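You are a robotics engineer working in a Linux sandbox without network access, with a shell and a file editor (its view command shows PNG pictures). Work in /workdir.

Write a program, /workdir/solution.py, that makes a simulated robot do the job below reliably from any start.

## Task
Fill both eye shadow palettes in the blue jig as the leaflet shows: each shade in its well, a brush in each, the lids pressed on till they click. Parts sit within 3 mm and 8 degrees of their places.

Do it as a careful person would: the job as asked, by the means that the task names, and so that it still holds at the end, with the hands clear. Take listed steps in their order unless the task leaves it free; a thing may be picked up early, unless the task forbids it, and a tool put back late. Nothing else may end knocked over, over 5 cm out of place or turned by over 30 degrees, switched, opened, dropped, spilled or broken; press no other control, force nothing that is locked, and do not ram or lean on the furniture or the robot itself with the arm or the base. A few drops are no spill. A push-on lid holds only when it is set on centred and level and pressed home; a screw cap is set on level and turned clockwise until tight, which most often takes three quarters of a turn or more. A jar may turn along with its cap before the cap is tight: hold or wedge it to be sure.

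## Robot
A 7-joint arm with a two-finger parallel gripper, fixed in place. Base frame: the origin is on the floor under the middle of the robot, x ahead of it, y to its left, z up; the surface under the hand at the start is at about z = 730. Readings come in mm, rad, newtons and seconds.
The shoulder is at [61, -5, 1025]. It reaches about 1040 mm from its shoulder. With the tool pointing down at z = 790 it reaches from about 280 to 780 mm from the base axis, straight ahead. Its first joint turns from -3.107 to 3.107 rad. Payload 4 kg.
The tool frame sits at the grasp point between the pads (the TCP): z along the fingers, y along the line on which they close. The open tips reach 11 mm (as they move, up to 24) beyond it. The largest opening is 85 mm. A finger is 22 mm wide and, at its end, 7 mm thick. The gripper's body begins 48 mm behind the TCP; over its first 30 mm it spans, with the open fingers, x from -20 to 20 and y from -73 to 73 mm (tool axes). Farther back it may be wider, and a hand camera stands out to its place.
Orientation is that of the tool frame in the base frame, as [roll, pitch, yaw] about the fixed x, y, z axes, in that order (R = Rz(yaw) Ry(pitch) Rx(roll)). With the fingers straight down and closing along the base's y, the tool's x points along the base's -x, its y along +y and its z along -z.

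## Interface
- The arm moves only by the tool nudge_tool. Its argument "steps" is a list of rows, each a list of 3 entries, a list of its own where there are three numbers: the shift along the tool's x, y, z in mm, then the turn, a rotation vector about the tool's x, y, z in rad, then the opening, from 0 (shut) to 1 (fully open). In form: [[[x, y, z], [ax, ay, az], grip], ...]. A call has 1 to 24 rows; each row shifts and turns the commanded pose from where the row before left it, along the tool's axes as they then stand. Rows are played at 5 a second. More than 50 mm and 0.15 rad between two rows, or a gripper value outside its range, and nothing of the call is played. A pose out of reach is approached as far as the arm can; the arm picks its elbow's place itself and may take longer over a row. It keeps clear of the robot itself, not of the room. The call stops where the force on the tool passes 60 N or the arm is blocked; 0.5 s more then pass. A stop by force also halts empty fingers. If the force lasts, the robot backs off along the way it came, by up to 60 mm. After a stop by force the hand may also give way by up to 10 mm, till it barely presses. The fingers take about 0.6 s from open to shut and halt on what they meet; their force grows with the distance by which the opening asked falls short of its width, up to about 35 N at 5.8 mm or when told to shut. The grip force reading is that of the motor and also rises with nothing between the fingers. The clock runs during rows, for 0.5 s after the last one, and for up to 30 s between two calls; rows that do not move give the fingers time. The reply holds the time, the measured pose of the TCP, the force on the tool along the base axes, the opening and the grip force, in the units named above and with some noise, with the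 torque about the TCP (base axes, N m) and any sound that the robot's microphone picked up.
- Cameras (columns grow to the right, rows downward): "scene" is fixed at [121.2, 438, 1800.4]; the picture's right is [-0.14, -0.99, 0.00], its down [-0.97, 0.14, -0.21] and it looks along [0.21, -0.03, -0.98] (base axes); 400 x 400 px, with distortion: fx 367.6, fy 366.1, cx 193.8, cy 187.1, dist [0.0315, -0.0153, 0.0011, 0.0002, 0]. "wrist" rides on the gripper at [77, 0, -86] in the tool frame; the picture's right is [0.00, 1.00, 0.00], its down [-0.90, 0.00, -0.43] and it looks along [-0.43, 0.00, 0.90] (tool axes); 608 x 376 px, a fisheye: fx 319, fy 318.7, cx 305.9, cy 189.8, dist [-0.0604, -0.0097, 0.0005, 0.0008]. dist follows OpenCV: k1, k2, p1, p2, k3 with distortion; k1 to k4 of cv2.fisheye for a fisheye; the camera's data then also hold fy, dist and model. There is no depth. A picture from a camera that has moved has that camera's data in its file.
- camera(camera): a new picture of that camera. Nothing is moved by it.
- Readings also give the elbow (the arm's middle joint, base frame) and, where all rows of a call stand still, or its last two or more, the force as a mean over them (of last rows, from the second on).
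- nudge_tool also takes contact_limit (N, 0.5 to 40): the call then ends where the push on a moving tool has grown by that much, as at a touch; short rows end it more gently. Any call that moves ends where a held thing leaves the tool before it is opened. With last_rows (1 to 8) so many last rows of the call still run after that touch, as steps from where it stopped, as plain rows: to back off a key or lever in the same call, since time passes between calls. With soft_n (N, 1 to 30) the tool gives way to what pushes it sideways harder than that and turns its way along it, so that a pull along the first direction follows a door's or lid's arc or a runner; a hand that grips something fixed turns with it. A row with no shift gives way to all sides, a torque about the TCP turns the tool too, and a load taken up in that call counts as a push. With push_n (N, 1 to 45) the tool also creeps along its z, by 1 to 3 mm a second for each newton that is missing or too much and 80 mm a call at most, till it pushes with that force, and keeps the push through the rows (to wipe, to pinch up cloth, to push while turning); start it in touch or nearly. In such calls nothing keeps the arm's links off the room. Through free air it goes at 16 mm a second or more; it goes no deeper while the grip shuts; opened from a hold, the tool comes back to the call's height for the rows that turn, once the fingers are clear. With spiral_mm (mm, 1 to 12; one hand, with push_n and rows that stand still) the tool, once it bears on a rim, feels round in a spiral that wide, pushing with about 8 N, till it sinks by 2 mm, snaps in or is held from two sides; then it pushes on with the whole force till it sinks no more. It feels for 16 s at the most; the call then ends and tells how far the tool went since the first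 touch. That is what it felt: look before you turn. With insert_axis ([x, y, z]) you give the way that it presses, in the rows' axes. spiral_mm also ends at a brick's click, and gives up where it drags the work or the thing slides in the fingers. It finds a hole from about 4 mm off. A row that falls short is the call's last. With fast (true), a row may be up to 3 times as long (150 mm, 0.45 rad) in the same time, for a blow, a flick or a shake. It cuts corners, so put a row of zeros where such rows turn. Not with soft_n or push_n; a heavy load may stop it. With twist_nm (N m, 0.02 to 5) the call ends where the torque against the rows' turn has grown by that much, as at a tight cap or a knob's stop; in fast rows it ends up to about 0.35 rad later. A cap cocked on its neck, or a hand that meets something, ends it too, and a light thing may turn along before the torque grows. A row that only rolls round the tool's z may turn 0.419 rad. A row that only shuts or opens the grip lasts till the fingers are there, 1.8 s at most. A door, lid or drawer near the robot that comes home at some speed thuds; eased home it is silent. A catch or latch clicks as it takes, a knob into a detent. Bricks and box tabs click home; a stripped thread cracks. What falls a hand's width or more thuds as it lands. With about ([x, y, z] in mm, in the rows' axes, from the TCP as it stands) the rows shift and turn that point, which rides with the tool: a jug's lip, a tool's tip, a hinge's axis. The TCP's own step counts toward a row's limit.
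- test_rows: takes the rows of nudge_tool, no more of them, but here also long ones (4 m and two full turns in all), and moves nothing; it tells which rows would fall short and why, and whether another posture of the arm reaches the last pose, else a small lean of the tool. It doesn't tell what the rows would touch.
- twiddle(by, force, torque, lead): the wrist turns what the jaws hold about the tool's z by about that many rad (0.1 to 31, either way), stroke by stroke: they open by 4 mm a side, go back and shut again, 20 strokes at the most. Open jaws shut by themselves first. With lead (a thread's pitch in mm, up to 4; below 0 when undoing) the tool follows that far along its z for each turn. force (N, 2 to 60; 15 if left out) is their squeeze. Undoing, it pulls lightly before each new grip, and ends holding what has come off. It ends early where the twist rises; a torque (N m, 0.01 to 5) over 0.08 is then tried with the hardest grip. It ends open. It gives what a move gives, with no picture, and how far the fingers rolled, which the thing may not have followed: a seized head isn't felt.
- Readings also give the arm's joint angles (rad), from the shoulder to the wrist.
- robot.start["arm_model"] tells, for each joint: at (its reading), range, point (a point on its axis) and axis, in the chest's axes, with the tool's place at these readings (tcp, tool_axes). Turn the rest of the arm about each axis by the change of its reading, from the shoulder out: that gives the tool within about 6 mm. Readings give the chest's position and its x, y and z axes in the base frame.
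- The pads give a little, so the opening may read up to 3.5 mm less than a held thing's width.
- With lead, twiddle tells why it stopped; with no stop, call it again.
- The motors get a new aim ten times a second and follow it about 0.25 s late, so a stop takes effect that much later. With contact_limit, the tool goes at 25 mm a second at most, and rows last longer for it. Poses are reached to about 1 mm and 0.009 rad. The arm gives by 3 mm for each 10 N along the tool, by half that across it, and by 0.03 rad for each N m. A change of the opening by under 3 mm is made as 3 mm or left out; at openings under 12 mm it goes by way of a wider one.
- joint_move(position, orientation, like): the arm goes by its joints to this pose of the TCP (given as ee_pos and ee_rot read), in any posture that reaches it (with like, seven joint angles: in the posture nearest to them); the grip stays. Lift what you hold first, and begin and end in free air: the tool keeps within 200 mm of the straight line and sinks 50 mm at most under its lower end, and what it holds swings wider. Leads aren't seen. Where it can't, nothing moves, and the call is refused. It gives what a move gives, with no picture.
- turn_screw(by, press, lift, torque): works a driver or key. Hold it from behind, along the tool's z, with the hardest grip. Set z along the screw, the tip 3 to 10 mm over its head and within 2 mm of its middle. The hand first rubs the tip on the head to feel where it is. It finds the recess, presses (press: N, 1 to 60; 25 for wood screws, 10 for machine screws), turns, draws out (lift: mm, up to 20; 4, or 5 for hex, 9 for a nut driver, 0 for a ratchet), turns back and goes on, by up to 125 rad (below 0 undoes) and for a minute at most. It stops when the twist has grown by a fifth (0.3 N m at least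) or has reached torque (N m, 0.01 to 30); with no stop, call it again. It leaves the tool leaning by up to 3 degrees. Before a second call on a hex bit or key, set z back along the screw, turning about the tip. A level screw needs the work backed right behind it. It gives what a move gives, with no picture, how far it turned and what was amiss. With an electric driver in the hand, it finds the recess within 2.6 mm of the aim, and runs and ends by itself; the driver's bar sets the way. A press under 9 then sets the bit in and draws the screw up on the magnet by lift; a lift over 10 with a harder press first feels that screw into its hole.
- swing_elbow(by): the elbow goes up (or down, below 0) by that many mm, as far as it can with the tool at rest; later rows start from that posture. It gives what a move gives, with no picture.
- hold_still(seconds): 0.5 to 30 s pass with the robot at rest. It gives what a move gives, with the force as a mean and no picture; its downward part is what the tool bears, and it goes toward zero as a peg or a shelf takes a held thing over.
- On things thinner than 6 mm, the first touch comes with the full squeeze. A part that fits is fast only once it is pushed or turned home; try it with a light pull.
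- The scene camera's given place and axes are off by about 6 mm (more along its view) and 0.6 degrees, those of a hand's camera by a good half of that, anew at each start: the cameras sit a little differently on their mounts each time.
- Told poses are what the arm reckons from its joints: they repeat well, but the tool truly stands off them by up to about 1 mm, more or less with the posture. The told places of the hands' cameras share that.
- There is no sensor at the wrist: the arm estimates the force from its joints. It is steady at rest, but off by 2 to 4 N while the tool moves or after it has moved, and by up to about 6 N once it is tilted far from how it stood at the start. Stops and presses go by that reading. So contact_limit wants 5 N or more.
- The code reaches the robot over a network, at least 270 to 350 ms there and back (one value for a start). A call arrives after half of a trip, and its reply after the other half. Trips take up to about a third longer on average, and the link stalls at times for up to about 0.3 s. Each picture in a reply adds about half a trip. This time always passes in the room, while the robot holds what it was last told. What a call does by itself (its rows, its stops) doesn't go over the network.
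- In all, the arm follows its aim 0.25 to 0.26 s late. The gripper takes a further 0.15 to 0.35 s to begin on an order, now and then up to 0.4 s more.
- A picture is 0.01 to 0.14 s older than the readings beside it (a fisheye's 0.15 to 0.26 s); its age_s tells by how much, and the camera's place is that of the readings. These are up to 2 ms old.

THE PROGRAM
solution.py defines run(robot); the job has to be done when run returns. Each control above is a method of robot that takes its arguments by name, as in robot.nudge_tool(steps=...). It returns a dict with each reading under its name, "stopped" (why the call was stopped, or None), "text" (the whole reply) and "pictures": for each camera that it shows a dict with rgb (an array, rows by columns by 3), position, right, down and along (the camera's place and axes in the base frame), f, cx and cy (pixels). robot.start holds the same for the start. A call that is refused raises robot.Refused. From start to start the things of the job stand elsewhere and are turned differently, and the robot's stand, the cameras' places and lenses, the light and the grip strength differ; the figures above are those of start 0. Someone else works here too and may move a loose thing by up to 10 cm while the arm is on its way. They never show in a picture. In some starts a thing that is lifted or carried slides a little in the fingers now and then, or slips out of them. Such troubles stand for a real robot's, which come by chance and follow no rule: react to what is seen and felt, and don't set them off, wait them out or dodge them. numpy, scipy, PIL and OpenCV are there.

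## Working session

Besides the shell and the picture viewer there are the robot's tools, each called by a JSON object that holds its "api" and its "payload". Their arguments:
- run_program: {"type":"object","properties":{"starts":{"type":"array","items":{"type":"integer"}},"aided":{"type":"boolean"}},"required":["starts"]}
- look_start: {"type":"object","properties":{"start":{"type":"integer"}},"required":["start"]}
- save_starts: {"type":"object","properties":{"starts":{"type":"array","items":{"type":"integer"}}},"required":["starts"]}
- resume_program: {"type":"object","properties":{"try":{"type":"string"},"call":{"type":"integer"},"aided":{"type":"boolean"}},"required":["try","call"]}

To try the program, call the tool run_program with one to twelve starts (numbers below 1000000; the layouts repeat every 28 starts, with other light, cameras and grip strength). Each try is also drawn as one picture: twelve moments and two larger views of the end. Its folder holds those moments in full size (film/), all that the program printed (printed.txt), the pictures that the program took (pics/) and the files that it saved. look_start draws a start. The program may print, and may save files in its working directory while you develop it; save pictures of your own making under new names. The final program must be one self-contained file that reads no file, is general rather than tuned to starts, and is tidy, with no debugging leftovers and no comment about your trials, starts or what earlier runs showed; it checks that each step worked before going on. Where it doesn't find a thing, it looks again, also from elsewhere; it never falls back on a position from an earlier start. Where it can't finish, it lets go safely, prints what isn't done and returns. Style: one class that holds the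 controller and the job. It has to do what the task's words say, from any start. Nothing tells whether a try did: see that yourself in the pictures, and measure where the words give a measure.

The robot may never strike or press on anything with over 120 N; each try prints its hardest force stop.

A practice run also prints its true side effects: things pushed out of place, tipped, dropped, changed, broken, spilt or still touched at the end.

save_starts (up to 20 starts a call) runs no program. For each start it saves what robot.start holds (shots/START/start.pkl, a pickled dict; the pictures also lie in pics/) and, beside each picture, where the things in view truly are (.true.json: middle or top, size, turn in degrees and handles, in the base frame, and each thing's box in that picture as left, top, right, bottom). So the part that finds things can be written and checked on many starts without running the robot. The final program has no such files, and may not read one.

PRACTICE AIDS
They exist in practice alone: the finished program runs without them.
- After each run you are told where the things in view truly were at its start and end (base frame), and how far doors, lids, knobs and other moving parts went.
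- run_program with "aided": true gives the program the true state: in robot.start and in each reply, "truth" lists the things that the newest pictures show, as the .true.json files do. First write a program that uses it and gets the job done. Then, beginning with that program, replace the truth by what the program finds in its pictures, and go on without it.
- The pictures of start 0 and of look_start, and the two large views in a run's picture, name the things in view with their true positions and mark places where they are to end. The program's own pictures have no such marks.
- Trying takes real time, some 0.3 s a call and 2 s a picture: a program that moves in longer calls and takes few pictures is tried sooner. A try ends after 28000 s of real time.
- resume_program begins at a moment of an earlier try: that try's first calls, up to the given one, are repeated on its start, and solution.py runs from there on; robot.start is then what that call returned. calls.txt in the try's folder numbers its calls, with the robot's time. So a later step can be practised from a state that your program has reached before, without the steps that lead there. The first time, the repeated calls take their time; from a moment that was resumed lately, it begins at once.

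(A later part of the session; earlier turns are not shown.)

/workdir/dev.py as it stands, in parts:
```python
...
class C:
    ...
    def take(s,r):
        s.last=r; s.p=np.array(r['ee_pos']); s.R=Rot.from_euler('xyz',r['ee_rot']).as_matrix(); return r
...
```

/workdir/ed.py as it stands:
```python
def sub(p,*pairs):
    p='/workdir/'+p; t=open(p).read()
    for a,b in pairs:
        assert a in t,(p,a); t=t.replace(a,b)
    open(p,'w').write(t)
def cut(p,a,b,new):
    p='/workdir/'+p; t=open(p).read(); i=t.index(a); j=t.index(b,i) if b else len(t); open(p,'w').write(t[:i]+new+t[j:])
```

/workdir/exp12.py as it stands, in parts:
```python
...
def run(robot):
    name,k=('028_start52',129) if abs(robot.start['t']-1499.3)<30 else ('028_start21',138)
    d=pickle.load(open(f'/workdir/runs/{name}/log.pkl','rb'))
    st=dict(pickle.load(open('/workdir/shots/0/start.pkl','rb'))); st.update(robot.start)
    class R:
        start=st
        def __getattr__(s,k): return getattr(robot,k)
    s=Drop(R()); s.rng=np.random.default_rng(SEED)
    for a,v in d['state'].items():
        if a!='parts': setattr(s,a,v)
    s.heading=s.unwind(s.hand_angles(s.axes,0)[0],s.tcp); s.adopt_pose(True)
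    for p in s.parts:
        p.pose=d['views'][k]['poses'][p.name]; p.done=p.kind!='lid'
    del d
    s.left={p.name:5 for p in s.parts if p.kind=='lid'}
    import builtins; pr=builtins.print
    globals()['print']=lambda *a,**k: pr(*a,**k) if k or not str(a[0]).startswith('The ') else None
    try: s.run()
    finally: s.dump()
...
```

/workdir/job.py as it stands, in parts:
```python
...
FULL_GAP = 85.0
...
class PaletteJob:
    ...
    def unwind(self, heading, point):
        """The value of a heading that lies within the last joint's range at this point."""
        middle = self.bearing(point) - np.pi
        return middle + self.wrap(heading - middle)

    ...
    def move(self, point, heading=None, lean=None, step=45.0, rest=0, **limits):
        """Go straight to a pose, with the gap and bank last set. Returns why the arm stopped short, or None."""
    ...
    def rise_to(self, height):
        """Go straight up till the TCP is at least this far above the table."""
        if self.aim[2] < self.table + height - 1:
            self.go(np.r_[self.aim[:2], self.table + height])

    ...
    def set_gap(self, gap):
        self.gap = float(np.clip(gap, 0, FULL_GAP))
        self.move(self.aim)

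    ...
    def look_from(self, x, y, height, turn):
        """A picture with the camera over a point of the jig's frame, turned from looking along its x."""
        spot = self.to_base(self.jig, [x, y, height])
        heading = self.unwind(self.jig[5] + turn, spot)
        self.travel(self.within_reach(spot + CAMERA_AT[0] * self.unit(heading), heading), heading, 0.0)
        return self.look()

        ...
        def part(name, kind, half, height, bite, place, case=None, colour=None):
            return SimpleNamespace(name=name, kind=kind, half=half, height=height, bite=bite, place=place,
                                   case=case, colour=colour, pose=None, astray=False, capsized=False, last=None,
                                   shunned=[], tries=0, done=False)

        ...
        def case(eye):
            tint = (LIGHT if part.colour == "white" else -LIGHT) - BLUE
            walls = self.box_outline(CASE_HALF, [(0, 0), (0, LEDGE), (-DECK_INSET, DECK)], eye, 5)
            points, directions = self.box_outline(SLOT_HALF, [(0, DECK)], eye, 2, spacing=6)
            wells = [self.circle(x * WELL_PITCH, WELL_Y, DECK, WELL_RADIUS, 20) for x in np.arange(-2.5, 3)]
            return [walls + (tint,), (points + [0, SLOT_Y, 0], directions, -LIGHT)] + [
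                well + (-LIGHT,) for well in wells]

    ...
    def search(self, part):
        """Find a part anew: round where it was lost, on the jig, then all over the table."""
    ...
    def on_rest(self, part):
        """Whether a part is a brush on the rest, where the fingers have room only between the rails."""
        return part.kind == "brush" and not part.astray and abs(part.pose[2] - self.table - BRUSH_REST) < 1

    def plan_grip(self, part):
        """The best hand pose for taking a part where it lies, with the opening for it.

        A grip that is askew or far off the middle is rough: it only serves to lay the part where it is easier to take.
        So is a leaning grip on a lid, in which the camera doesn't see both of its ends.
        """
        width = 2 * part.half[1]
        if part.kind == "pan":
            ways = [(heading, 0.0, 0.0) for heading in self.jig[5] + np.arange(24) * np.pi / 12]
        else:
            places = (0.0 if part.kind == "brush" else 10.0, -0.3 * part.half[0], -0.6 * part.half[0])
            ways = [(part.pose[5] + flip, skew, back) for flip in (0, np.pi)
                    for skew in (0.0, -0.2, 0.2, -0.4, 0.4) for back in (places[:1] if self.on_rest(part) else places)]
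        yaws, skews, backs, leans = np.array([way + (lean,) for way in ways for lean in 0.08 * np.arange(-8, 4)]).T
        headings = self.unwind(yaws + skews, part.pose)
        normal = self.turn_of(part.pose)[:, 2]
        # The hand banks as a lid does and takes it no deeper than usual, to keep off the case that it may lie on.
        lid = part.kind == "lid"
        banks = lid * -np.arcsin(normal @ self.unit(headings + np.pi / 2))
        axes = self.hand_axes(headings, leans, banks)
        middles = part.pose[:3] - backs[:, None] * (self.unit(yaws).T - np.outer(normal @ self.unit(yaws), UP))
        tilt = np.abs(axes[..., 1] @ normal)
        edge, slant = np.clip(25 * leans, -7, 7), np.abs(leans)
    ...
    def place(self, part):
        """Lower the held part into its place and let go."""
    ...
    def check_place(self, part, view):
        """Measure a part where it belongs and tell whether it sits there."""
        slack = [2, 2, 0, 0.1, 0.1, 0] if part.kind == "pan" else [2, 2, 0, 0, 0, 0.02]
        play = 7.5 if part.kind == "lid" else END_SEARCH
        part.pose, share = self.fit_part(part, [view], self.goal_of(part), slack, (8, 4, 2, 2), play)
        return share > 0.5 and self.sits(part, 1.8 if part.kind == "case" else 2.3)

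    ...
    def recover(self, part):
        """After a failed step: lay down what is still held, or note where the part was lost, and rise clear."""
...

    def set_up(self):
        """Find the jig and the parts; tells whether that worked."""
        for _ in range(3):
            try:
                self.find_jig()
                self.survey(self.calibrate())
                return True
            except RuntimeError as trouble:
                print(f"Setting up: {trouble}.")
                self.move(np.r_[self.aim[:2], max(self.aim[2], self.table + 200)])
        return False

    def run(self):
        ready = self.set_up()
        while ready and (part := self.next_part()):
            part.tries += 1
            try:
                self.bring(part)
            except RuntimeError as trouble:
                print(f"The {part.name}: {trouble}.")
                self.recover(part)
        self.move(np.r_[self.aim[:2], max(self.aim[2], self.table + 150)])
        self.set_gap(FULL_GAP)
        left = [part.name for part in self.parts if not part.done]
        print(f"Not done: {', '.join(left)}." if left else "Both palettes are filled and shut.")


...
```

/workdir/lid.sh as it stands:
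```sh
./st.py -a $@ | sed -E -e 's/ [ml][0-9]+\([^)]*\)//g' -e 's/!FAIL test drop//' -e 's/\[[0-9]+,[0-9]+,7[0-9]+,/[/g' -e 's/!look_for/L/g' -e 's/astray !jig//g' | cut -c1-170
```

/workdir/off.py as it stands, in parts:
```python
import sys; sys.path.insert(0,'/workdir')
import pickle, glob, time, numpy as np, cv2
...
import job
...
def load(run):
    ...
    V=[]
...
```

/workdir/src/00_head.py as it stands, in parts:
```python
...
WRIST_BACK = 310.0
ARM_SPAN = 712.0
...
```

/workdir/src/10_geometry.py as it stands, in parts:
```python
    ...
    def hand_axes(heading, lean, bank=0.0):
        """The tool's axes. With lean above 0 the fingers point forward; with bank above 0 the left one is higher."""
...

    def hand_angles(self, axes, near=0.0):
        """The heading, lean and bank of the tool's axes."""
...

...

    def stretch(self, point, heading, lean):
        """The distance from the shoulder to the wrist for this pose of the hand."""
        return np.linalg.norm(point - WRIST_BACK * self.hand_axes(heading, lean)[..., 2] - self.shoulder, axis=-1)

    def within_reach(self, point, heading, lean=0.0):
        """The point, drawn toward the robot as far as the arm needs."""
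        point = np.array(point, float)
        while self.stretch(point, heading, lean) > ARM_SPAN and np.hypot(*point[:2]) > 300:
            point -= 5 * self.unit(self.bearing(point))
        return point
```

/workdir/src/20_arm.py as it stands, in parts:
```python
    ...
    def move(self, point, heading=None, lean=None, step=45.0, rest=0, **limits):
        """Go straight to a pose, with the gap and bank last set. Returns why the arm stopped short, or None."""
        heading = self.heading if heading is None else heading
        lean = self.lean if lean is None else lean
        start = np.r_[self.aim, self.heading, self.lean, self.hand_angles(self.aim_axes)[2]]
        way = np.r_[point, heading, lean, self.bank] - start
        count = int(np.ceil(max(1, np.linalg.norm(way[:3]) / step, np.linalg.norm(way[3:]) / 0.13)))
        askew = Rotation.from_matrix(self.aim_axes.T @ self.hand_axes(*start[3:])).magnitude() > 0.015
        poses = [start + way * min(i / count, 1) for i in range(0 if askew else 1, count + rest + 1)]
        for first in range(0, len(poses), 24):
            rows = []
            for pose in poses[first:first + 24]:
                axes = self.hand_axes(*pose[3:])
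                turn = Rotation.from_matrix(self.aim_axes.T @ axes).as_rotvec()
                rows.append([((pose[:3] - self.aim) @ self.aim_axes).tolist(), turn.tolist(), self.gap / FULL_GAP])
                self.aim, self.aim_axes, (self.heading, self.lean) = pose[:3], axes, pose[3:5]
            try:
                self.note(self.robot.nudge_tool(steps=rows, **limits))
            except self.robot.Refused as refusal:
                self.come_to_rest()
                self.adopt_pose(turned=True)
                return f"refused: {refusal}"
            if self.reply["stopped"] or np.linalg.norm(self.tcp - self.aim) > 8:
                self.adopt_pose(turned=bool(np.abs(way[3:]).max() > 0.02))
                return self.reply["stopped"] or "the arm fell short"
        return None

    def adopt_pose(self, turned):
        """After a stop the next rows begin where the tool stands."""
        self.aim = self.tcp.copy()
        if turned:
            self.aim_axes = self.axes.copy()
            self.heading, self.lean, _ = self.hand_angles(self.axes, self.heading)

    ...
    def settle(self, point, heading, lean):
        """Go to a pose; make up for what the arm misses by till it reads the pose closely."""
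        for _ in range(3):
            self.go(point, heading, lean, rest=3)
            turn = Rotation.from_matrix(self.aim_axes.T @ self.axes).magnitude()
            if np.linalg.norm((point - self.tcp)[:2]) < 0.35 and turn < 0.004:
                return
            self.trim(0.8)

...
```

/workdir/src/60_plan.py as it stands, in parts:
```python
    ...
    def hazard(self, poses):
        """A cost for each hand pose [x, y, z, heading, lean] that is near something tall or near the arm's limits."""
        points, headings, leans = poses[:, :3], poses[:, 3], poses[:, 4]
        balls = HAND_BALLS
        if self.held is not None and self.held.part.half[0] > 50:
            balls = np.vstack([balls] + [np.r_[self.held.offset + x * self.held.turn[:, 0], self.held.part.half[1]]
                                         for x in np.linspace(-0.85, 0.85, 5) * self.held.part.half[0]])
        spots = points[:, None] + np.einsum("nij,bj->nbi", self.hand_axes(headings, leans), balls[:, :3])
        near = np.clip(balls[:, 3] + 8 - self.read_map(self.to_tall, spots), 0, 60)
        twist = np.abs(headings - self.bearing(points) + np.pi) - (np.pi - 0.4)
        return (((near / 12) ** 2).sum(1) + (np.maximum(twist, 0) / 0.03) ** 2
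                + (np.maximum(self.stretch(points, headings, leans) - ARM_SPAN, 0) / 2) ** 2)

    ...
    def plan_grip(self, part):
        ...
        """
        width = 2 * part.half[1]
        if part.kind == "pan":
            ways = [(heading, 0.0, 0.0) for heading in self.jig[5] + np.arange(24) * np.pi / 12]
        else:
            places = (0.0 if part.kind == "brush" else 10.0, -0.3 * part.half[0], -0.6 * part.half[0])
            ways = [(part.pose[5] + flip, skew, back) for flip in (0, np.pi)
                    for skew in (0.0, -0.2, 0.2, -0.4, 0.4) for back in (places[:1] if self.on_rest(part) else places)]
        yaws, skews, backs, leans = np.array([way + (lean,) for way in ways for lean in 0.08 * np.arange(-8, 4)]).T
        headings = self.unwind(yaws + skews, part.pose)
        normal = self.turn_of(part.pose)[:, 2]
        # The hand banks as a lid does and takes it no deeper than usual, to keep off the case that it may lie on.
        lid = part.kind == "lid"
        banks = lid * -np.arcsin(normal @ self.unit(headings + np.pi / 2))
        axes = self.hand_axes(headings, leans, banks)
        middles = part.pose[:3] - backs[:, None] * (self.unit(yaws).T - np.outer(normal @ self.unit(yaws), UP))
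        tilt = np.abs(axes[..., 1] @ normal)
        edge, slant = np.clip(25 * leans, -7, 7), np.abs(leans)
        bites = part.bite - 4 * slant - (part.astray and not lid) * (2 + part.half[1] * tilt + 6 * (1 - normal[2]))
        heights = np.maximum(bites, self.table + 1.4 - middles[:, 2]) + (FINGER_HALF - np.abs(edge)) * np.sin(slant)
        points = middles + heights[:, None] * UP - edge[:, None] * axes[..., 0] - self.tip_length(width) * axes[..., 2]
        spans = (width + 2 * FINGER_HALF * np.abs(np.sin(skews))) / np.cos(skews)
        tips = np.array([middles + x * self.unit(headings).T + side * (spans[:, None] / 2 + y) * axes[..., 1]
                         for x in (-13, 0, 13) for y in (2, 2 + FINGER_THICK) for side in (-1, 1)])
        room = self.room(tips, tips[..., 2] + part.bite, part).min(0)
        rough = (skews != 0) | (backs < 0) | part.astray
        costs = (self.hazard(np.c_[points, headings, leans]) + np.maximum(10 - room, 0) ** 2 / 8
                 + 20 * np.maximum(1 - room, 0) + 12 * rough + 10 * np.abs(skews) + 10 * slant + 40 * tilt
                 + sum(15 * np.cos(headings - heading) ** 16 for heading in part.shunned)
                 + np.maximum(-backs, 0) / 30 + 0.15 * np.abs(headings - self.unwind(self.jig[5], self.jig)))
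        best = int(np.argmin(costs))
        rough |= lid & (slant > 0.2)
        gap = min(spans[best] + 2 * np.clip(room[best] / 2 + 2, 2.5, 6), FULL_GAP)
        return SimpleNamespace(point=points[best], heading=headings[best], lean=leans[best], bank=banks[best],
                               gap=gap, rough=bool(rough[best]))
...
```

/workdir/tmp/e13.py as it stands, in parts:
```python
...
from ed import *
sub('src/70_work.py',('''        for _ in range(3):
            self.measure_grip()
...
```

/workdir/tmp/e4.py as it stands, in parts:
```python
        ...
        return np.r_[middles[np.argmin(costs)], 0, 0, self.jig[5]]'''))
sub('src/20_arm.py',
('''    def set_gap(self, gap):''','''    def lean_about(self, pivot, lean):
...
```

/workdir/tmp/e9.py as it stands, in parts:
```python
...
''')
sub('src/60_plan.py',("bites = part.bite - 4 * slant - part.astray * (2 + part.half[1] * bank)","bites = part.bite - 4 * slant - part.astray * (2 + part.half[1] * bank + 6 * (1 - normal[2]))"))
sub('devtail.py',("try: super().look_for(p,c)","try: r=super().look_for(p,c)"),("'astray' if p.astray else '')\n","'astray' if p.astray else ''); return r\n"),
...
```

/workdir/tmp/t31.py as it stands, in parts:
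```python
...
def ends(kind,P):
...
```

```bash
cd /workdir && cp -r src tmp/src_v4 && python3 - <<'E'
import re,glob,numpy as np
# how large are orientation misses in moves that arrived?
m=[]
for f in glob.glob('runs/02[0-8]*/trace.txt'):
    for l in open(f):
        if l.startswith('  mv') and 'stopped' not in l and 'short' not in l:
            a=re.search(r'err \[.*?\] \[(.*?), (.*?)\]',l)
            if a: m.append((max(abs(float(a[1])),abs(float(a[2]))),f,l[:150]))
m.sort(reverse=True); print(len(m)); [print(x) for x in m[:8]]
E
python3 - <<'E'
import sys; sys.path.insert(0,'/workdir')
from ed import *
sub('src/10_geometry.py',('''    def stretch(self, point, heading, lean):
        """The distance from the shoulder to the wrist for this pose of the hand."""
        return np.linalg.norm(point - WRIST_BACK * self.hand_axes(heading, lean)[..., 2] - self.shoulder, axis=-1)
''','''    def stretch(self, point, axes):
        """The distance from the shoulder to the wrist for this pose of the hand."""
        return np.linalg.norm(point - WRIST_BACK * axes[..., 2] - self.shoulder, axis=-1)
'''),('while self.stretch(point, heading, lean) > ARM_SPAN','while self.stretch(point, self.hand_axes(heading, lean)) > ARM_SPAN'))
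sub('src/20_arm.py',('''            if self.reply["stopped"] or np.linalg.norm(self.tcp - self.aim) > 8:
                self.adopt_pose(turned=bool(np.abs(way[3:]).max() > 0.02))
''','''            twisted = self.turn_missed() > 0.05
            if self.reply["stopped"] or twisted or np.linalg.norm(self.tcp - self.aim) > 8:
                self.adopt_pose(turned=twisted or np.abs(way[3:]).max() > 0.02)
'''),('''    def adopt_pose(self, turned):''','''    def turn_missed(self):
        return Rotation.from_matrix(self.aim_axes.T @ self.axes).magnitude()

    def adopt_pose(self, turned):'''),
('self.heading, self.lean, _ = self.hand_angles(self.axes, self.heading)','self.heading, self.lean, self.bank = self.hand_angles(self.axes, self.heading)'),
('''            turn = Rotation.from_matrix(self.aim_axes.T @ self.axes).magnitude()
            if np.linalg.norm((point - self.tcp)[:2]) < 0.35 and turn < 0.004:''','''            if np.linalg.norm((point - self.tcp)[:2]) < 0.35 and self.turn_missed() < 0.004:'''))
sub('src/60_plan.py',('''        """A cost for each hand pose [x, y, z, heading, lean] that is near something tall or near the arm's limits."""
        points, headings, leans = poses[:, :3], poses[:, 3], poses[:, 4]
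''','''        """A cost for each hand pose [x, y, z, heading, lean, maybe bank] near something tall or the arm's limits."""
        points, headings, axes = poses[:, :3], poses[:, 3], self.hand_axes(*poses[:, 3:].T)
'''),('np.einsum("nij,bj->nbi", self.hand_axes(headings, leans), balls[:, :3])','np.einsum("nij,bj->nbi", axes, balls[:, :3])'),
('self.stretch(points, headings, leans)','self.stretch(points, axes)'),
('''        yaws, skews, backs, leans = np.array([way + (lean,) for way in ways for lean in 0.08 * np.arange(-8, 4)]).T
''','''        # The hand banks as a lid does and takes it no deeper than usual, to keep off the case that it may lie on.
        lid = part.kind == "lid"
        yaws, skews, backs, leans, shares = np.array([way + (lean, share) for way in ways
                                                      for lean in 0.08 * np.arange(-8, 4)
                                                      for share in ((1, 0.7, 0.35, 0) if lid else (0,))]).T
'''),('''        # The hand banks as a lid does and takes it no deeper than usual, to keep off the case that it may lie on.
        lid = part.kind == "lid"
        banks = lid * -np.arcsin''','''        banks = shares * -np.arcsin'''),
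('self.hazard(np.c_[points, headings, leans]) + np.maximum(10','self.hazard(np.c_[points, headings, leans, banks]) + np.maximum(10'))
E
./build.sh exp12.py; grep -n "stretch" src/*.py
```

```text
11048
(1.3, 'runs/028_start10/trace.txt', '  mv 3646.5 [303.29, 459.27, 840.86] h -117.91 l 0.0 err [2.81, 5.53, 0.34] [-1.3, -0.0] F [-0.3, -0.4, 0.1] o 84.7 0.1 q [1.42, 0.77, 0.59, 1.52, -0.')
(1.11, 'runs/028_start10/trace.txt', '  mv 3638.1 [595.7, 277.6, 932.4] h -44.82 l 0.0 err [-0.5, 0.4, 0.2] [-1.11, -0.0] F [-2.3, 0.0, -0.5] o 84.7 0.1 q [0.59, 0.79, 0.25, 1.04, -0.18, 1')
(1.11, 'runs/028_start10/trace.txt', '  mv 3637.0 [595.7, 277.6, 932.4] h -44.82 l 0.0 err [-0.5, 0.4, 0.1] [-1.11, -0.0] F [-2.1, 0.0, -0.7] o 84.7 0.0 q [0.59, 0.79, 0.25, 1.04, -0.18, 1')
(1.07, 'runs/028_start10/trace.txt', '  mv 3640.6 [303.29, 459.27, 840.86] h -3.32 l 0.0 err [3.41, 5.03, -0.16] [-1.07, 0.29] F [-1.4, -0.8, 0.9] o 84.7 0.0 q [1.12, 0.72, 0.06, 1.51, -0.')
(1.07, 'runs/028_start10/trace.txt', '  mv 3571.0 [303.29, 459.27, 840.86] h -117.91 l 0.0 err [-1.09, -1.77, 1.74] [-1.07, -0.11] F [-0.4, -1.9, -0.6] o 84.7 0.0 q [1.38, 0.74, 0.51, 1.55')
(1.02, 'runs/028_start10/trace.txt', '  mv 3616.7 [157.46, 527.13, 930.86] h -224.82 l 0.0 err [-0.06, -0.13, 1.24] [-1.02, -0.29] F [-2.5, -0.3, 0.7] o 84.7 0.1 q [1.9, 0.78, 0.99, 1.37, ')
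(1.0, 'runs/028_start10/trace.txt', '  mv 3460.3 [542.71, 341.67, 930.86] h -44.82 l 0.0 err [-2.01, -5.37, 1.74] [-1.0, -0.17] F [-1.0, -1.5, -0.8] o 84.7 0.0 q [0.58, 0.75, -0.05, 1.12,')
(0.99, 'runs/028_start10/trace.txt', '  mv 5898.7 [542.71, 341.67, 930.86] h -44.82 l 0.0 err [-3.81, -5.27, 0.14] [-0.99, -0.11] F [0.1, -1.1, -1.0] o 84.7 0.0 q [0.72, 0.75, 0.23, 1.13, ')
src/10_geometry.py:45:    def stretch(self, point, axes):
src/10_geometry.py:52:        while self.stretch(point, self.hand_axes(heading, lean)) > ARM_SPAN and np.hypot(*point[:2]) > 300:
src/60_plan.py:45:                + (np.maximum(self.stretch(points, axes) - ARM_SPAN, 0) / 2) ** 2)
```

{"api": "resume_program", "payload": {"try": "028_start21", "call": 853, "aided": true}}

```text
start 21: the program ran to its end; ended at 2830 s after 624 calls; force stops 0; side effects: none; picture: runs/031_start21/film.png
truly, at the start (base frame, mm): white palette case middle [251.0, 480.0, 735.0], turned -41.0 degrees; cream eye shadow middle [537.0, 178.0, 734.0], turned -161.0 degrees; gold eye shadow middle [643.0, 488.0, 734.0], turned 2.0 degrees; orange eye shadow middle [740.0, 71.0, 734.0], turned 145.0 degrees; pink eye shadow middle [652.0, 279.0, 734.0], turned 156.0 degrees; red eye shadow middle [608.0, 181.0, 734.0], turned -137.0 degrees; brown eye shadow middle [761.0, 419.0, 734.0], turned -93.0 degrees; double-ended brush middle [411.0, 296.0, 743.0], turned -53.0 degrees; black palette case middle [313.0, 550.0, 735.0], turned 128.0 degrees; grey eye shadow middle [537.0, 252.0, 734.0], turned -110.0 degrees; green eye shadow middle [664.0, 205.0, 734.0], turned -143.0 degrees; teal eye shadow middle [754.0, 265.0, 734.0], turned -90.0 degrees; blue eye shadow middle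 [470.0, 180.0, 734.0], turned -135.0 degrees; purple eye shadow middle [572.0, 567.0, 734.0], turned -8.0 degrees; black eye shadow middle [718.0, 225.0, 734.0], turned 141.0 degrees; double-ended brush middle [443.0, 321.0, 743.0], turned -53.0 degrees
truly, at the end (base frame, mm): white palette case middle [485.0, 407.0, 741.0], turned -45.0 degrees; cream eye shadow middle [439.0, 466.0, 746.0], turned -161.0 degrees; gold eye shadow middle [460.0, 445.0, 746.0], turned -72.0 degrees; orange eye shadow middle [481.0, 424.0, 746.0], turned 145.0 degrees; pink eye shadow middle [502.0, 403.0, 746.0], turned 156.0 degrees; red eye shadow middle [523.0, 381.0, 746.0], turned -34.0 degrees; brown eye shadow middle [545.0, 360.0, 746.0], turned -17.0 degrees; black palette case middle [596.0, 523.0, 746.0], turned -42.0 degrees; double-ended brush middle [474.0, 396.0, 746.0], turned -45.0 degrees; clear palette lid middle [485.0, 407.0, 748.0], turned 135.0 degrees; clear palette lid middle [595.0, 523.0, 739.0], turned -42.0 degrees; brush rest middle [427.0, 308.0, 736.0], turned -52.0 degrees; palette leaflet middle [639.0, 732.0, 863.0], turned -54.0 degrees
Both palettes are filled and shut.
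```

```bash
cd /workdir && ./lid.sh 031_start21 | head -50
```

```text
== 031_start21
lid blackC   l-0.40R !FAIL it is not in the fingers
lid blackC   L 3 [0,0,-51] !jig [-243,105,0] 0.83 l-0.40R T7.9
lid blackC   !DROP [24.0,25.0] 
lid blackC   L 13 [18,3,-49]  [50,29,16] 0.80 l0.00R T10.3
lid blackC   !DROP [9.0,42.0] 
lid blackC   L 20 [7,0,-41]  [14,42,19] 0.71 L 23 [8,1,-41]  [14,42,19] 0.80 l0.00R T11.3
lid blackC   !DROP [0.0,51.0] 
lid blackC   L 30 [-3,2,-50]  [36,50,17] 0.79 l0.00R T9.5
lid blackC   !DROP [-36.0,24.0] 
lid blackC   L 37 [2,-2,-49]  [-33,40,17] 0.77 L 40 [10,-2,-49]  [-34,41,17] 0.78 l0.00R T9.6
lid blackC   !DROP [-59.0,64.0] 
lid blackC   L 47 [-16,-5,-45]  [-53,65,14] 0.78 L 50 [-13,-5,-45]  [-52,66,12] 0.83 l-0.40R T6.7
lid blackC   T7.7 T8.4 T5.2 b61(0.2,-0.0,0.0 t0,0 s0.93) T6.8 !click True
lid whiteC   !DROP [-16.0,-55.0] 
lid whiteC   L 66 [13,-1,-47]  [-5,-57,17] 0.70 l0.00R T9.6
lid whiteC   !DROP [-71.0,-12.0] 
lid whiteC   L 73 [-10,-1,-44]  [-37,-14,17] 0.60 l0.16R !FAIL it is not in the fingers
lid whiteC   L 76 [-10,-1,-45]  [-41,-13,16] 0.52 l0.00R T18.0
lid whiteC   !DROP [3.0,-35.0] 
lid whiteC   L 83 [-10,1,-42]  [5,-35,17] 0.77 L 86 [-9,1,-42]  [4,-35,17] 0.85 l0.00R T8.5
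lid whiteC   !DROP [-27.0,-45.0] 
lid whiteC   L 93 [0,0,-44]  [1,-46,14] 0.64 T9.8 !click False l0.00R T6.3
lid whiteC   !DROP [-4.0,-46.0] 
lid whiteC   L 100 [6,-1,-52]  [-11,-45,18] 0.69 L 103 [5,-1,-52]  [-11,-45,18] 0.75 l0.00R T8.9
lid whiteC   T4.8 b111(0.1,0.7,0.0 t0,0 s1.00) T7.0 !click True
```

View /workdir/runs/031_start21/film.png

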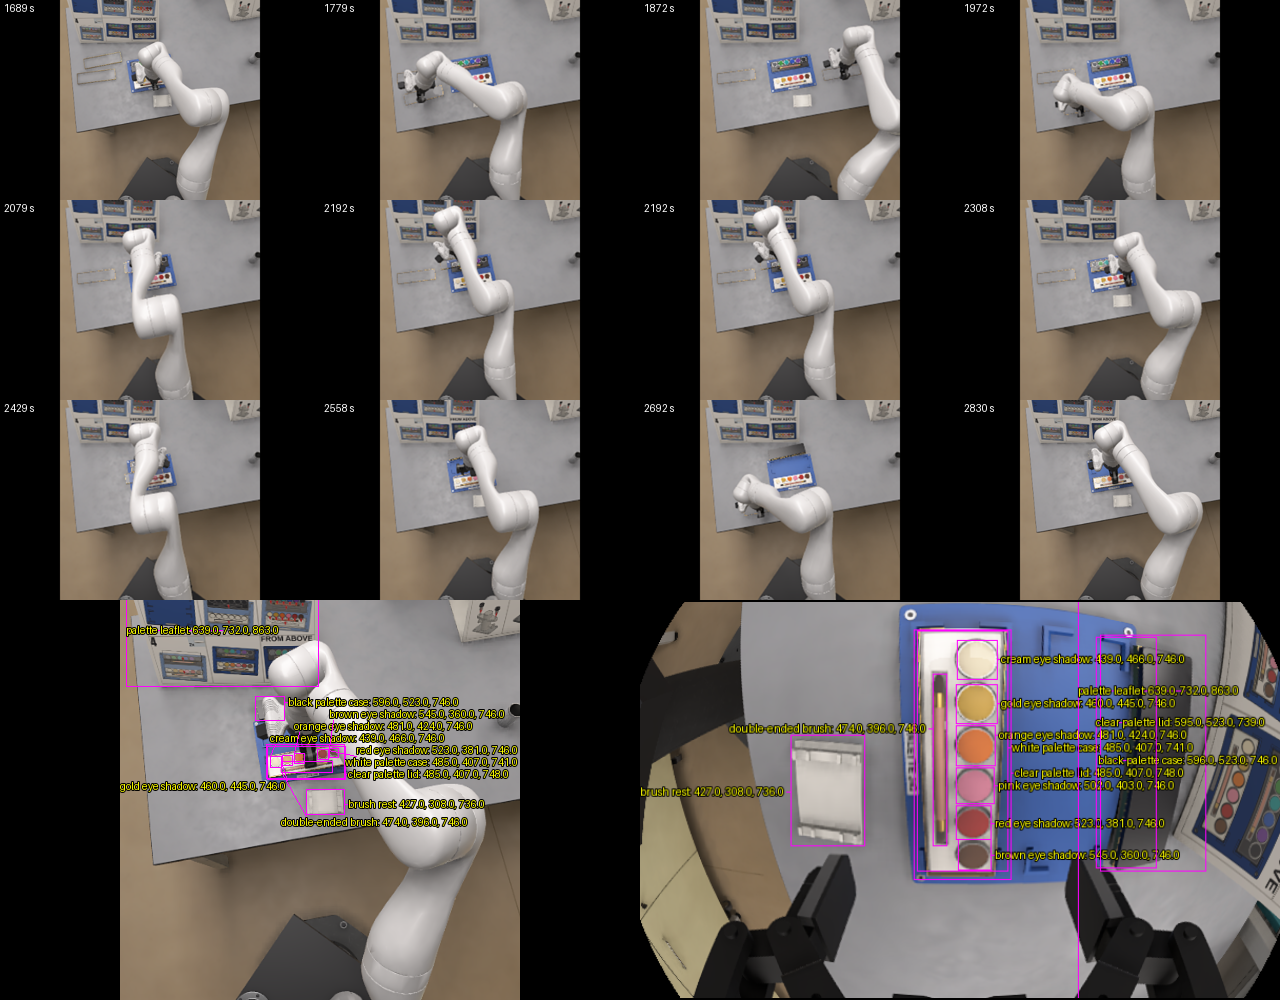

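```bash
cd /workdir && cat tmp/show.py; awk '/LOOK 73 /{f=1} f{print; n++} /LOOK 84 /{exit}' runs/031_start21/trace.txt | grep -v "  fit" | sed -e 's/ q \[.*\] / /' | cut -c1-170
```

```text
import sys; sys.path.insert(0,'/workdir')
from off import *
ims=[]; cache={}
for a in sys.argv[1:]:
    r,i=a.split(':')
    if r not in cache: cache[r]=load(r)
    s,V=cache[r]
    for k in i.split(','):
        v=V[int(k)]; im=np.ascontiguousarray(v.rgb.copy()); cv2.putText(im,f'{r} {k}',(5,15),0,.5,(255,255,0),1); ims.append(im)
        if v.part and v.truth:
            key=v.part.split()[0]
            print(r,k,v.tag,[{k:x for k,x in t.items() if k not in('box','boxes','name','handles')} for t in v.truth if t['name'].startswith(key)])
save('tmp/a.png',sheet(ims,2))
LOOK 73 look_round<look_for<look_for
  mv 2423.2 [496.33, 440.54, 840.64] h -134.72 l 0.0 err [-0.03, 0.96, 0.36] [0.1, -0.0] F [-0.6, -1.6, -2.8] o 84.8 0.1  
LOOK 74 look_round<look_for<look_for
  mv 2429.2 [496.33, 440.54, 840.64] h -249.32 l 0.0 err [0.17, -0.14, -0.14] [0.22, 0.17] F [0.5, 0.2, -2.3] o 84.8 0.0  
LOOK 75 look_round<look_for<look_for
NOTE look_for 73 [480, 455, 748, -10, -1, -44] astray
NOTE jig [-37, -14, 17] 0.60
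  grip [438.99, 497.56, 769.61] -200.78 0.16 76.26 0.16 True
  mv 2435.1 [450.21, 493.3, 819.61] h -200.78 l 0.16 err [0.19, -0.3, -0.41] [0.27, -0.0] F [0.7, -0.8, -0.7] o 84.8 0.0  
  mv 2436.9 [438.99, 497.56, 796.61] h -200.78 l 0.16 err [0.41, -0.26, -0.31] [-0.02, 0.06] F [0.3, 0.1, -1.7] o 76.7 0.0  
  mv 2442.4 [438.99, 497.56, 769.61] h -200.78 l 0.16 err [0.61, -0.06, 0.59] [-0.02, 0.11] F [-0.3, -1.0, -2.3] o 76.7 0.1  
  mv 2443.5 [438.99, 497.56, 769.61] h -200.78 l 0.16 err [0.01, 0.84, 1.09] [-0.02, -0.0] F [0.0, -1.0, -0.9] o 76.7 0.2  
  mv 2445.5 [438.99, 497.56, 769.61] h -200.78 l 0.16 err [-2.49, -0.96, 9.99] [0.09, -0.29] F [-8.4, -11.9, 15.5] o 46.7 18.8 the arm fell short 
FAIL it is not in the fingers
  mv 2449.6 [436.5, 496.6, 779.6] h -200.78 l 0.16 err [-1.4, -2.0, 2.8] [-0.13, -0.23] F [2.2, -0.7, -2.2] o 53.7 0.2  
  mv 2450.6 [436.5, 496.6, 810.64] h -200.78 l 0.16 err [2.2, 2.1, -9.34] [0.38, -0.29] F [0.7, -0.8, -1.7] o 53.7 0.1 the arm fell short 
BRING lid of the white case
  mv 2451.7 [438.7, 498.7, 840.64] h -200.78 l 0.16 err [0.2, -0.6, -1.14] [0.38, -0.29] F [1.8, 1.1, -3.8] o 53.7 0.0  
  mv 2454.0 [490.76, 473.03, 840.64] h -246.91 l 0.0 err [0.64, -0.83, -0.34] [0.22, 0.11] F [1.0, -1.2, -2.5] o 85.3 0.1  
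LOOK 76 look_round<look_for<look_for
  mv 2460.1 [490.76, 473.03, 840.64] h -132.32 l 0.0 err [0.44, -0.73, -0.44] [0.11, -0.11] F [0.2, -0.4, -0.9] o 85.3 0.0  
LOOK 77 look_round<look_for<look_for
  mv 2466.1 [490.76, 473.03, 840.64] h -17.73 l 0.0 err [0.64, -0.43, -0.24] [0.11, 0.11] F [0.3, -0.8, -2.1] o 85.3 0.0  
LOOK 78 look_round<look_for<look_for
NOTE look_for 76 [478, 458, 747, -10, -1, -45] astray
NOTE jig [-41, -13, 16] 0.52
  grip [438.07, 501.08, 768.26] -201.95 0.0 79.04 0.12 True
  mv 2476.7 [449.2, 496.59, 818.26] h -201.95 l 0.0 err [-0.2, -0.89, -0.96] [0.0, -0.06] F [-0.7, -1.4, -0.8] o 85.3 0.1  
  mv 2478.4 [438.07, 501.08, 795.26] h -201.95 l 0.0 err [0.03, -0.18, -0.46] [0.06, -0.11] F [-0.9, -0.2, -1.2] o 79.1 0.0  
  mv 2483.9 [438.07, 501.08, 768.26] h -201.95 l 0.0 err [0.23, -0.98, 1.04] [0.06, -0.11] F [0.8, 0.4, -1.2] o 79.1 0.0  
  mv 2485.1 [438.07, 501.08, 768.26] h -201.95 l 0.0 err [-0.27, 0.02, 0.24] [0.06, -0.11] F [0.3, 1.6, -1.5] o 79.1 0.1  
  mv 2486.8 [438.07, 501.08, 768.26] h -201.95 l 0.0 err [-2.37, -0.68, 0.74] [-1.26, -0.11] F [-3.3, -3.1, 0.4] o 67.2 43.1  
  mv 2488.0 [438.07, 501.08, 802.26] h -201.95 l 0.0 err [-0.77, -0.48, 0.24] [-0.06, -0.11] F [-0.4, -2.0, -2.8] o 56.7 42.8  
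  mv 2493.2 [336.07, 406.42, 783.5] h -46.71 l -0.06 err [-0.07, -0.82, -0.6] [-0.07, 0.03] F [0.1, -0.8, -2.0] o 56.7 42.7  
  mv 2494.2 [336.07, 406.42, 769.5] h -46.71 l -0.06 err [0.13, -0.92, 0.1] [-0.19, -0.03] F [-0.3, -0.4, -2.0] o 56.7 42.7  
  mv 2497.6 [336.07, 406.42, 741.5] h -46.71 l -0.06 err [-0.47, 0.08, 18.0] [-0.19, -0.03] F [0.6, -1.7, -0.8] o 56.4 43.1 stopped in row 12: the force on the tool chang
  mv 2499.1 [335.6, 406.5, 759.5] h -46.71 l -0.06 err [0.6, -0.6, 0.1] [-0.19, -0.03] F [-0.2, -0.8, -1.1] o 64.0 0.0  
  mv 2500.5 [335.6, 406.5, 809.5] h -46.71 l -0.06 err [0.6, -1.1, 0.8] [-0.19, -0.03] F [0.9, -1.5, -0.9] o 64.0 0.0  
BRING lid of the white case
  mv 2502.2 [464.81, 426.17, 800.64] h -45.04 l 0.0 err [0.89, -1.17, 0.16] [-0.26, -0.34] F [1.5, -1.1, -1.1] o 85.3 0.0  
LOOK 79 look_from<check_filling<bring
  mv 2505.6 [528.41, 362.49, 800.64] h -45.04 l 0.0 err [0.69, -0.99, 0.76] [-0.14, -0.52] F [1.0, -0.5, -2.0] o 85.3 0.0  
LOOK 80 look_from<check_filling<bring
  grip [286.64, 456.0, 752.89] -45.04 0.0 68.0 -0.0 False
  mv 2508.9 [528.41, 362.49, 802.89] h -45.04 l 0.0 err [0.49, -0.79, 0.81] [-0.26, -0.29] F [0.2, -1.6, -2.7] o 85.3 0.0  
  mv 2511.3 [278.17, 464.49, 802.89] h -45.04 l 0.0 err [0.63, -1.39, 0.61] [-0.37, -0.0] F [0.8, -1.2, -2.7] o 74.0 0.1  
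LOOK 81 approach<pick<bring
  grip [282.81, 464.34, 752.89] -47.77 0.0 68.0 -0.0 False
  mv 2515.5 [282.81, 464.34, 766.89] h -47.77 l 0.0 err [-0.21, -0.74, 0.81] [-0.05, -0.17] F [0.6, -0.5, -0.9] o 68.0 0.0  
  mv 2518.0 [282.81, 464.34, 752.89] h -47.77 l 0.0 err [1.29, -0.24, -0.09] [-0.05, -0.17] F [0.3, -1.2, -2.1] o 68.0 0.1  
  mv 2519.4 [282.81, 464.34, 752.89] h -47.77 l 0.0 err [1.29, -0.24, 0.31] [0.01, 0.29] F [0.4, -0.4, -2.7] o 55.9 41.8  
  mv 2520.5 [282.81, 464.34, 786.89] h -47.77 l 0.0 err [1.19, 0.36, 0.81] [-0.05, 0.11] F [0.6, -0.3, -2.6] o 55.9 43.3  
LOOK 82 measure_grip<pick<bring
  mv 2524.8 [462.03, 441.11, 787.38] h -40.56 l -0.0 err [0.97, -0.21, -0.88] [0.13, -0.17] F [0.4, -1.8, -3.2] o 55.9 42.7  
  mv 2526.5 [525.62, 377.43, 787.38] h -40.56 l -0.0 err [0.98, 0.07, -0.28] [0.07, -0.11] F [0.6, 0.8, -2.9] o 64.0 0.0  
NOTE DROP [3.0, -35.0]
FAIL test drop
  mv 2529.1 [525.62, 377.43, 787.38] h -40.56 l -0.0 err [0.88, 0.17, -0.18] [0.07, -0.11] F [0.5, 0.8, -2.9] o 70.7 0.1  
  mv 2530.1 [525.62, 377.43, 810.64] h -40.56 l -0.0 err [0.48, 0.37, 0.16] [0.07, -0.11] F [0.1, 0.7, -1.9] o 70.7 0.0  
BRING lid of the white case
  mv 2531.2 [525.62, 377.43, 840.64] h -40.56 l -0.0 err [1.28, -0.03, 0.36] [-0.04, -0.11] F [-0.5, -0.5, -1.4] o 70.7 0.1  
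  mv 2533.0 [533.3, 372.1, 840.64] h -27.23 l 0.0 err [0.8, 0.0, 0.26] [0.1, -0.11] F [0.6, -0.1, -2.1] o 84.8 0.1  
LOOK 83 look_round<look_for<look_for
  mv 2539.0 [533.3, 372.1, 840.64] h -141.83 l 0.0 err [1.0, 0.7, 0.46] [0.04, -0.0] F [0.7, -0.1, -2.4] o 84.8 0.1  
LOOK 84 look_round<look_for<look_for
```

```bash
cd /workdir && python3 - <<'E'
import pickle,numpy as np
d=pickle.load(open('runs/031_start21/log.pkl','rb'))
for v in d['views'][60:]:
    t=v['truth']
    if t is None: continue
    items=t if isinstance(t,list) else t.get('things',t)
    o=[(x['name'][:11],np.round(x.get('middle',x.get('top'))).astype(int).tolist()) for x in items if 'black palette' in x['name'] or 'lid' in x['name']]
    print(v['index'],v['tag'][:14],o)
E
```

```text
AttributeError: 'NoneType' object has no attribute 'rint'

The above exception was the direct cause of the following exception:

Traceback (most recent call last):
  File "<stdin>", line 7, in <module>
TypeError: loop of ufunc does not support argument 0 of type NoneType which has no callable rint method
```

```bash
cd /workdir && python3 tmp/show.py 031_start21:73,74,76,77,78,79 >/dev/null
```

```text
(no output)
```

View /workdir/tmp/a.png

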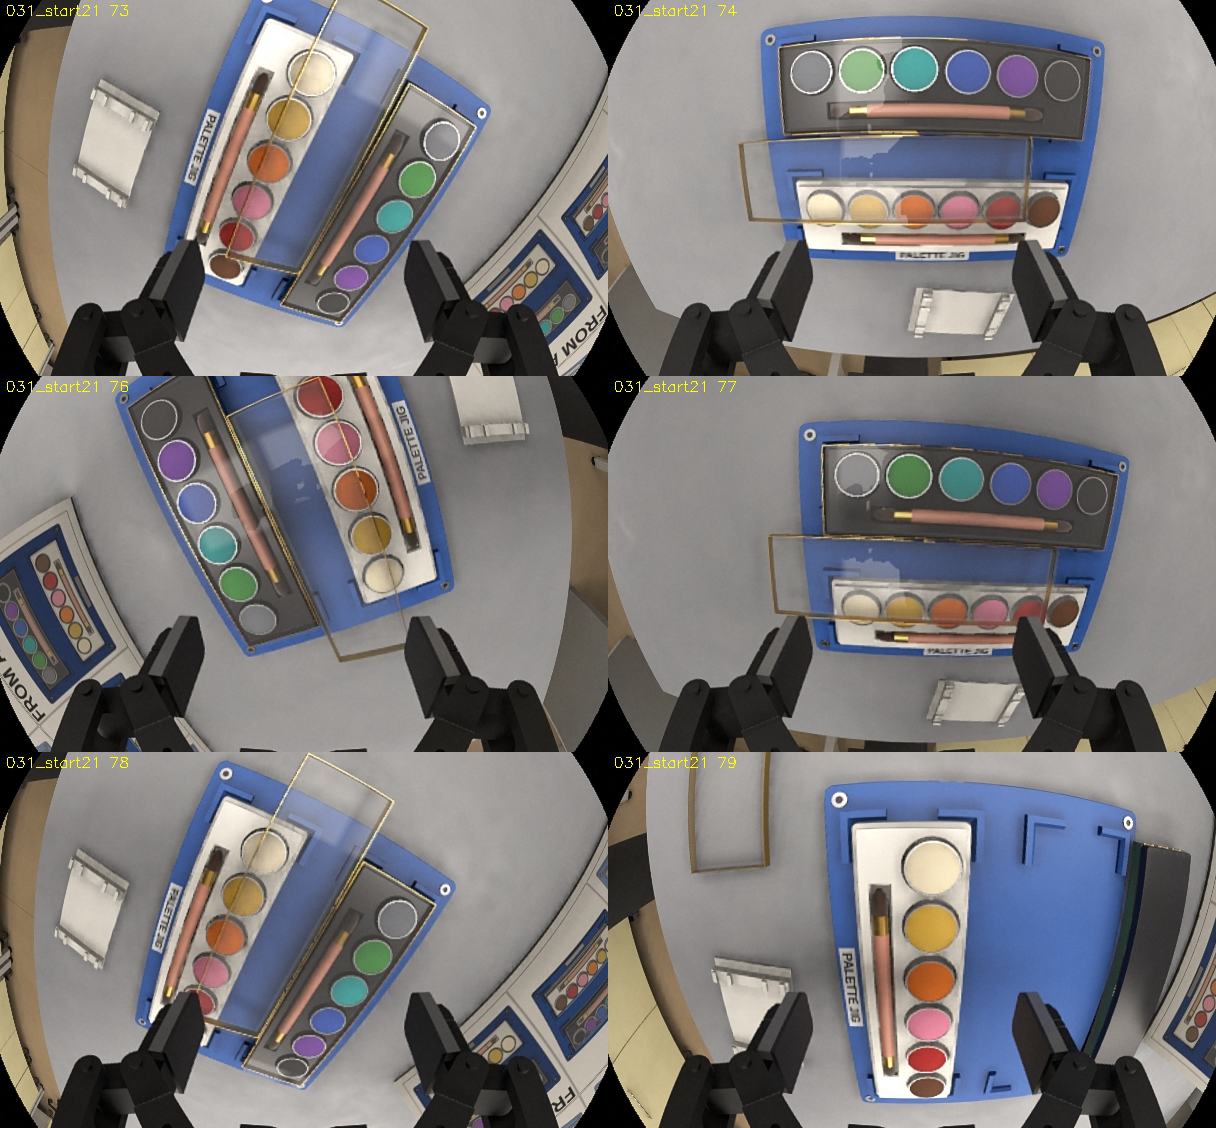

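```bash
cd /workdir && python3 - <<'E'
import sys; sys.path.insert(0,'/workdir')
from ed import *
cut('src/60_plan.py','    def plan_grip(self, part):','        headings = self.unwind(yaws + skews','''    def grip_options(self, part):
        """Ways to take a part: the yaw along it, the hand's skew to that, and how far behind its middle it grips.

        A skewed grip swings the part round, so it is only for one that lies free on the table.
        """
        if part.kind == "pan":
            return [(heading, 0.0, 0.0) for heading in self.jig[5] + np.arange(24) * np.pi / 12]
        backs = [0.0 if part.kind == "brush" else 10.0]
        if not self.on_rest(part):
            backs += [-0.3 * part.half[0], -0.6 * part.half[0]]
        if part.astray and part.kind != "brush":
            backs.append(-0.85 * part.half[0])
        skews = (0.0,) if part.astray else (0.0, -0.2, 0.2, -0.4, 0.4)
        return [(part.pose[5] + flip, skew, back) for flip in (0, np.pi) for skew in skews for back in backs]

    def plan_grip(self, part):
        """The best hand pose for taking a part where it lies, with the opening for it.

        A grip that is askew or far off the middle is rough: it only serves to lay the part where it is easier to take.
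        So is a leaning grip on a lid, in which the camera doesn't see both of its ends.
        """
        width = 2 * part.half[1]
        # The hand banks as a lid does and takes it no deeper than usual, to keep off the case that it may lie on.
        lid = part.kind == "lid"
        yaws, skews, backs, leans, shares = np.array([
            way + (lean, share) for way in self.grip_options(part) for lean in 0.08 * np.arange(-8, 4)
            for share in ((1, 0.7, 0.35, 0) if lid and part.astray else (0,))]).T
''')
sub('src/70_work.py',('''    def set_up(self):''','''    def check_lids(self):
        """A last look at the shut palettes: one that isn't seen in its nest isn't done."""
        self.gap = FULL_GAP
        for lid in [part for part in self.parts if part.kind == "lid" and part.done]:
            try:
                self.rise_to(110)
                lid.done = any(self.check_place(lid, self.look_from(x, lid.case.place[1], 110, 0)) for x in (-90, -40))
            except RuntimeError as trouble:
                print(f"The last look at the {lid.case.name}: {trouble}.")

    def set_up(self):'''),('''                self.recover(part)
        self.move(np.r_[self.aim[:2], max(self.aim[2], self.table + 150)])
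        self.set_gap(FULL_GAP)
''','''                self.recover(part)
        self.check_lids()
        self.move(np.r_[self.aim[:2], max(self.aim[2], self.table + 150)])
'''))
E
./build.sh exp12.py; awk 'length>120' job.py
```

```text
(no output)
```

```bash
cd /workdir && python3 - <<'E'
import sys; sys.path.insert(0,'/workdir')
from ed import *
sub('src/70_work.py',('''        self.gap = FULL_GAP
        for lid in [part''','''        for lid in [part'''),('''                self.rise_to(110)
                lid.done = any(self.check_place(lid, self.look_from(x, lid.case.place[1], 110, 0)) for x in (-90, -40))''','''                lid.done = any(self.check_place(lid, self.look_from(x, lid.case.place[1], 130, 0)) for x in (-90, -40))'''),
('''        self.check_lids()
        self.move(np.r_[self.aim[:2], max(self.aim[2], self.table + 150)])
''','''        self.move(np.r_[self.aim[:2], max(self.aim[2], self.table + 150)])
        self.set_gap(FULL_GAP)
        self.check_lids()
'''))
E
./build.sh exp12.py; awk 'length>120' job.py
```

```text
(no output)
```

{"api": "resume_program", "payload": {"try": "028_start21", "call": 853, "aided": true}}

```text
start 21: the program ran to its end; ended at 3458 s after 889 calls; force stops 0; side effects: none; picture: runs/032_start21/film.png
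truly, at the start (base frame, mm): white palette case middle [251.0, 480.0, 735.0], turned -41.0 degrees; cream eye shadow middle [537.0, 178.0, 734.0], turned -161.0 degrees; gold eye shadow middle [643.0, 488.0, 734.0], turned 2.0 degrees; orange eye shadow middle [740.0, 71.0, 734.0], turned 145.0 degrees; pink eye shadow middle [652.0, 279.0, 734.0], turned 156.0 degrees; red eye shadow middle [608.0, 181.0, 734.0], turned -137.0 degrees; brown eye shadow middle [761.0, 419.0, 734.0], turned -93.0 degrees; double-ended brush middle [411.0, 296.0, 743.0], turned -53.0 degrees; black palette case middle [313.0, 550.0, 735.0], turned 128.0 degrees; grey eye shadow middle [537.0, 252.0, 734.0], turned -110.0 degrees; green eye shadow middle [664.0, 205.0, 734.0], turned -143.0 degrees; teal eye shadow middle [754.0, 265.0, 734.0], turned -90.0 degrees; blue eye shadow middle [470.0, 180.0, 734.0], turned -135.0 degrees; purple eye shadow middle [572.0, 567.0, 734.0], turned -8.0 degrees; black eye shadow middle [718.0, 225.0, 734.0], turned 141.0 degrees; double-ended brush middle [443.0, 321.0, 743.0], turned -53.0 degrees
truly, at the end (base frame, mm): white palette case middle [485.0, 407.0, 741.0], turned -45.0 degrees; cream eye shadow middle [439.0, 466.0, 746.0], turned -161.0 degrees; gold eye shadow middle [460.0, 445.0, 746.0], turned -72.0 degrees; orange eye shadow middle [481.0, 424.0, 746.0], turned 145.0 degrees; pink eye shadow middle [502.0, 402.0, 746.0], turned 156.0 degrees; red eye shadow middle [524.0, 381.0, 746.0], turned -34.0 degrees; brown eye shadow middle [544.0, 360.0, 746.0], turned -15.0 degrees; double-ended brush middle [537.0, 461.0, 746.0], turned -45.0 degrees; black palette case middle [548.0, 471.0, 741.0], turned -45.0 degrees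; grey eye shadow middle [501.0, 530.0, 746.0], turned -110.0 degrees; green eye shadow middle [522.0, 509.0, 746.0], turned -139.0 degrees; teal eye shadow middle [544.0, 488.0, 746.0], turned -121.0 degrees; blue eye shadow middle [565.0, 467.0, 746.0], turned -137.0 degrees; purple eye shadow middle [587.0, 446.0, 746.0], turned -144.0 degrees; double-ended brush middle [475.0, 396.0, 746.0], turned -45.0 degrees; clear palette lid middle [485.0, 407.0, 748.0], turned 135.0 degrees
Both palettes are filled and shut.
```

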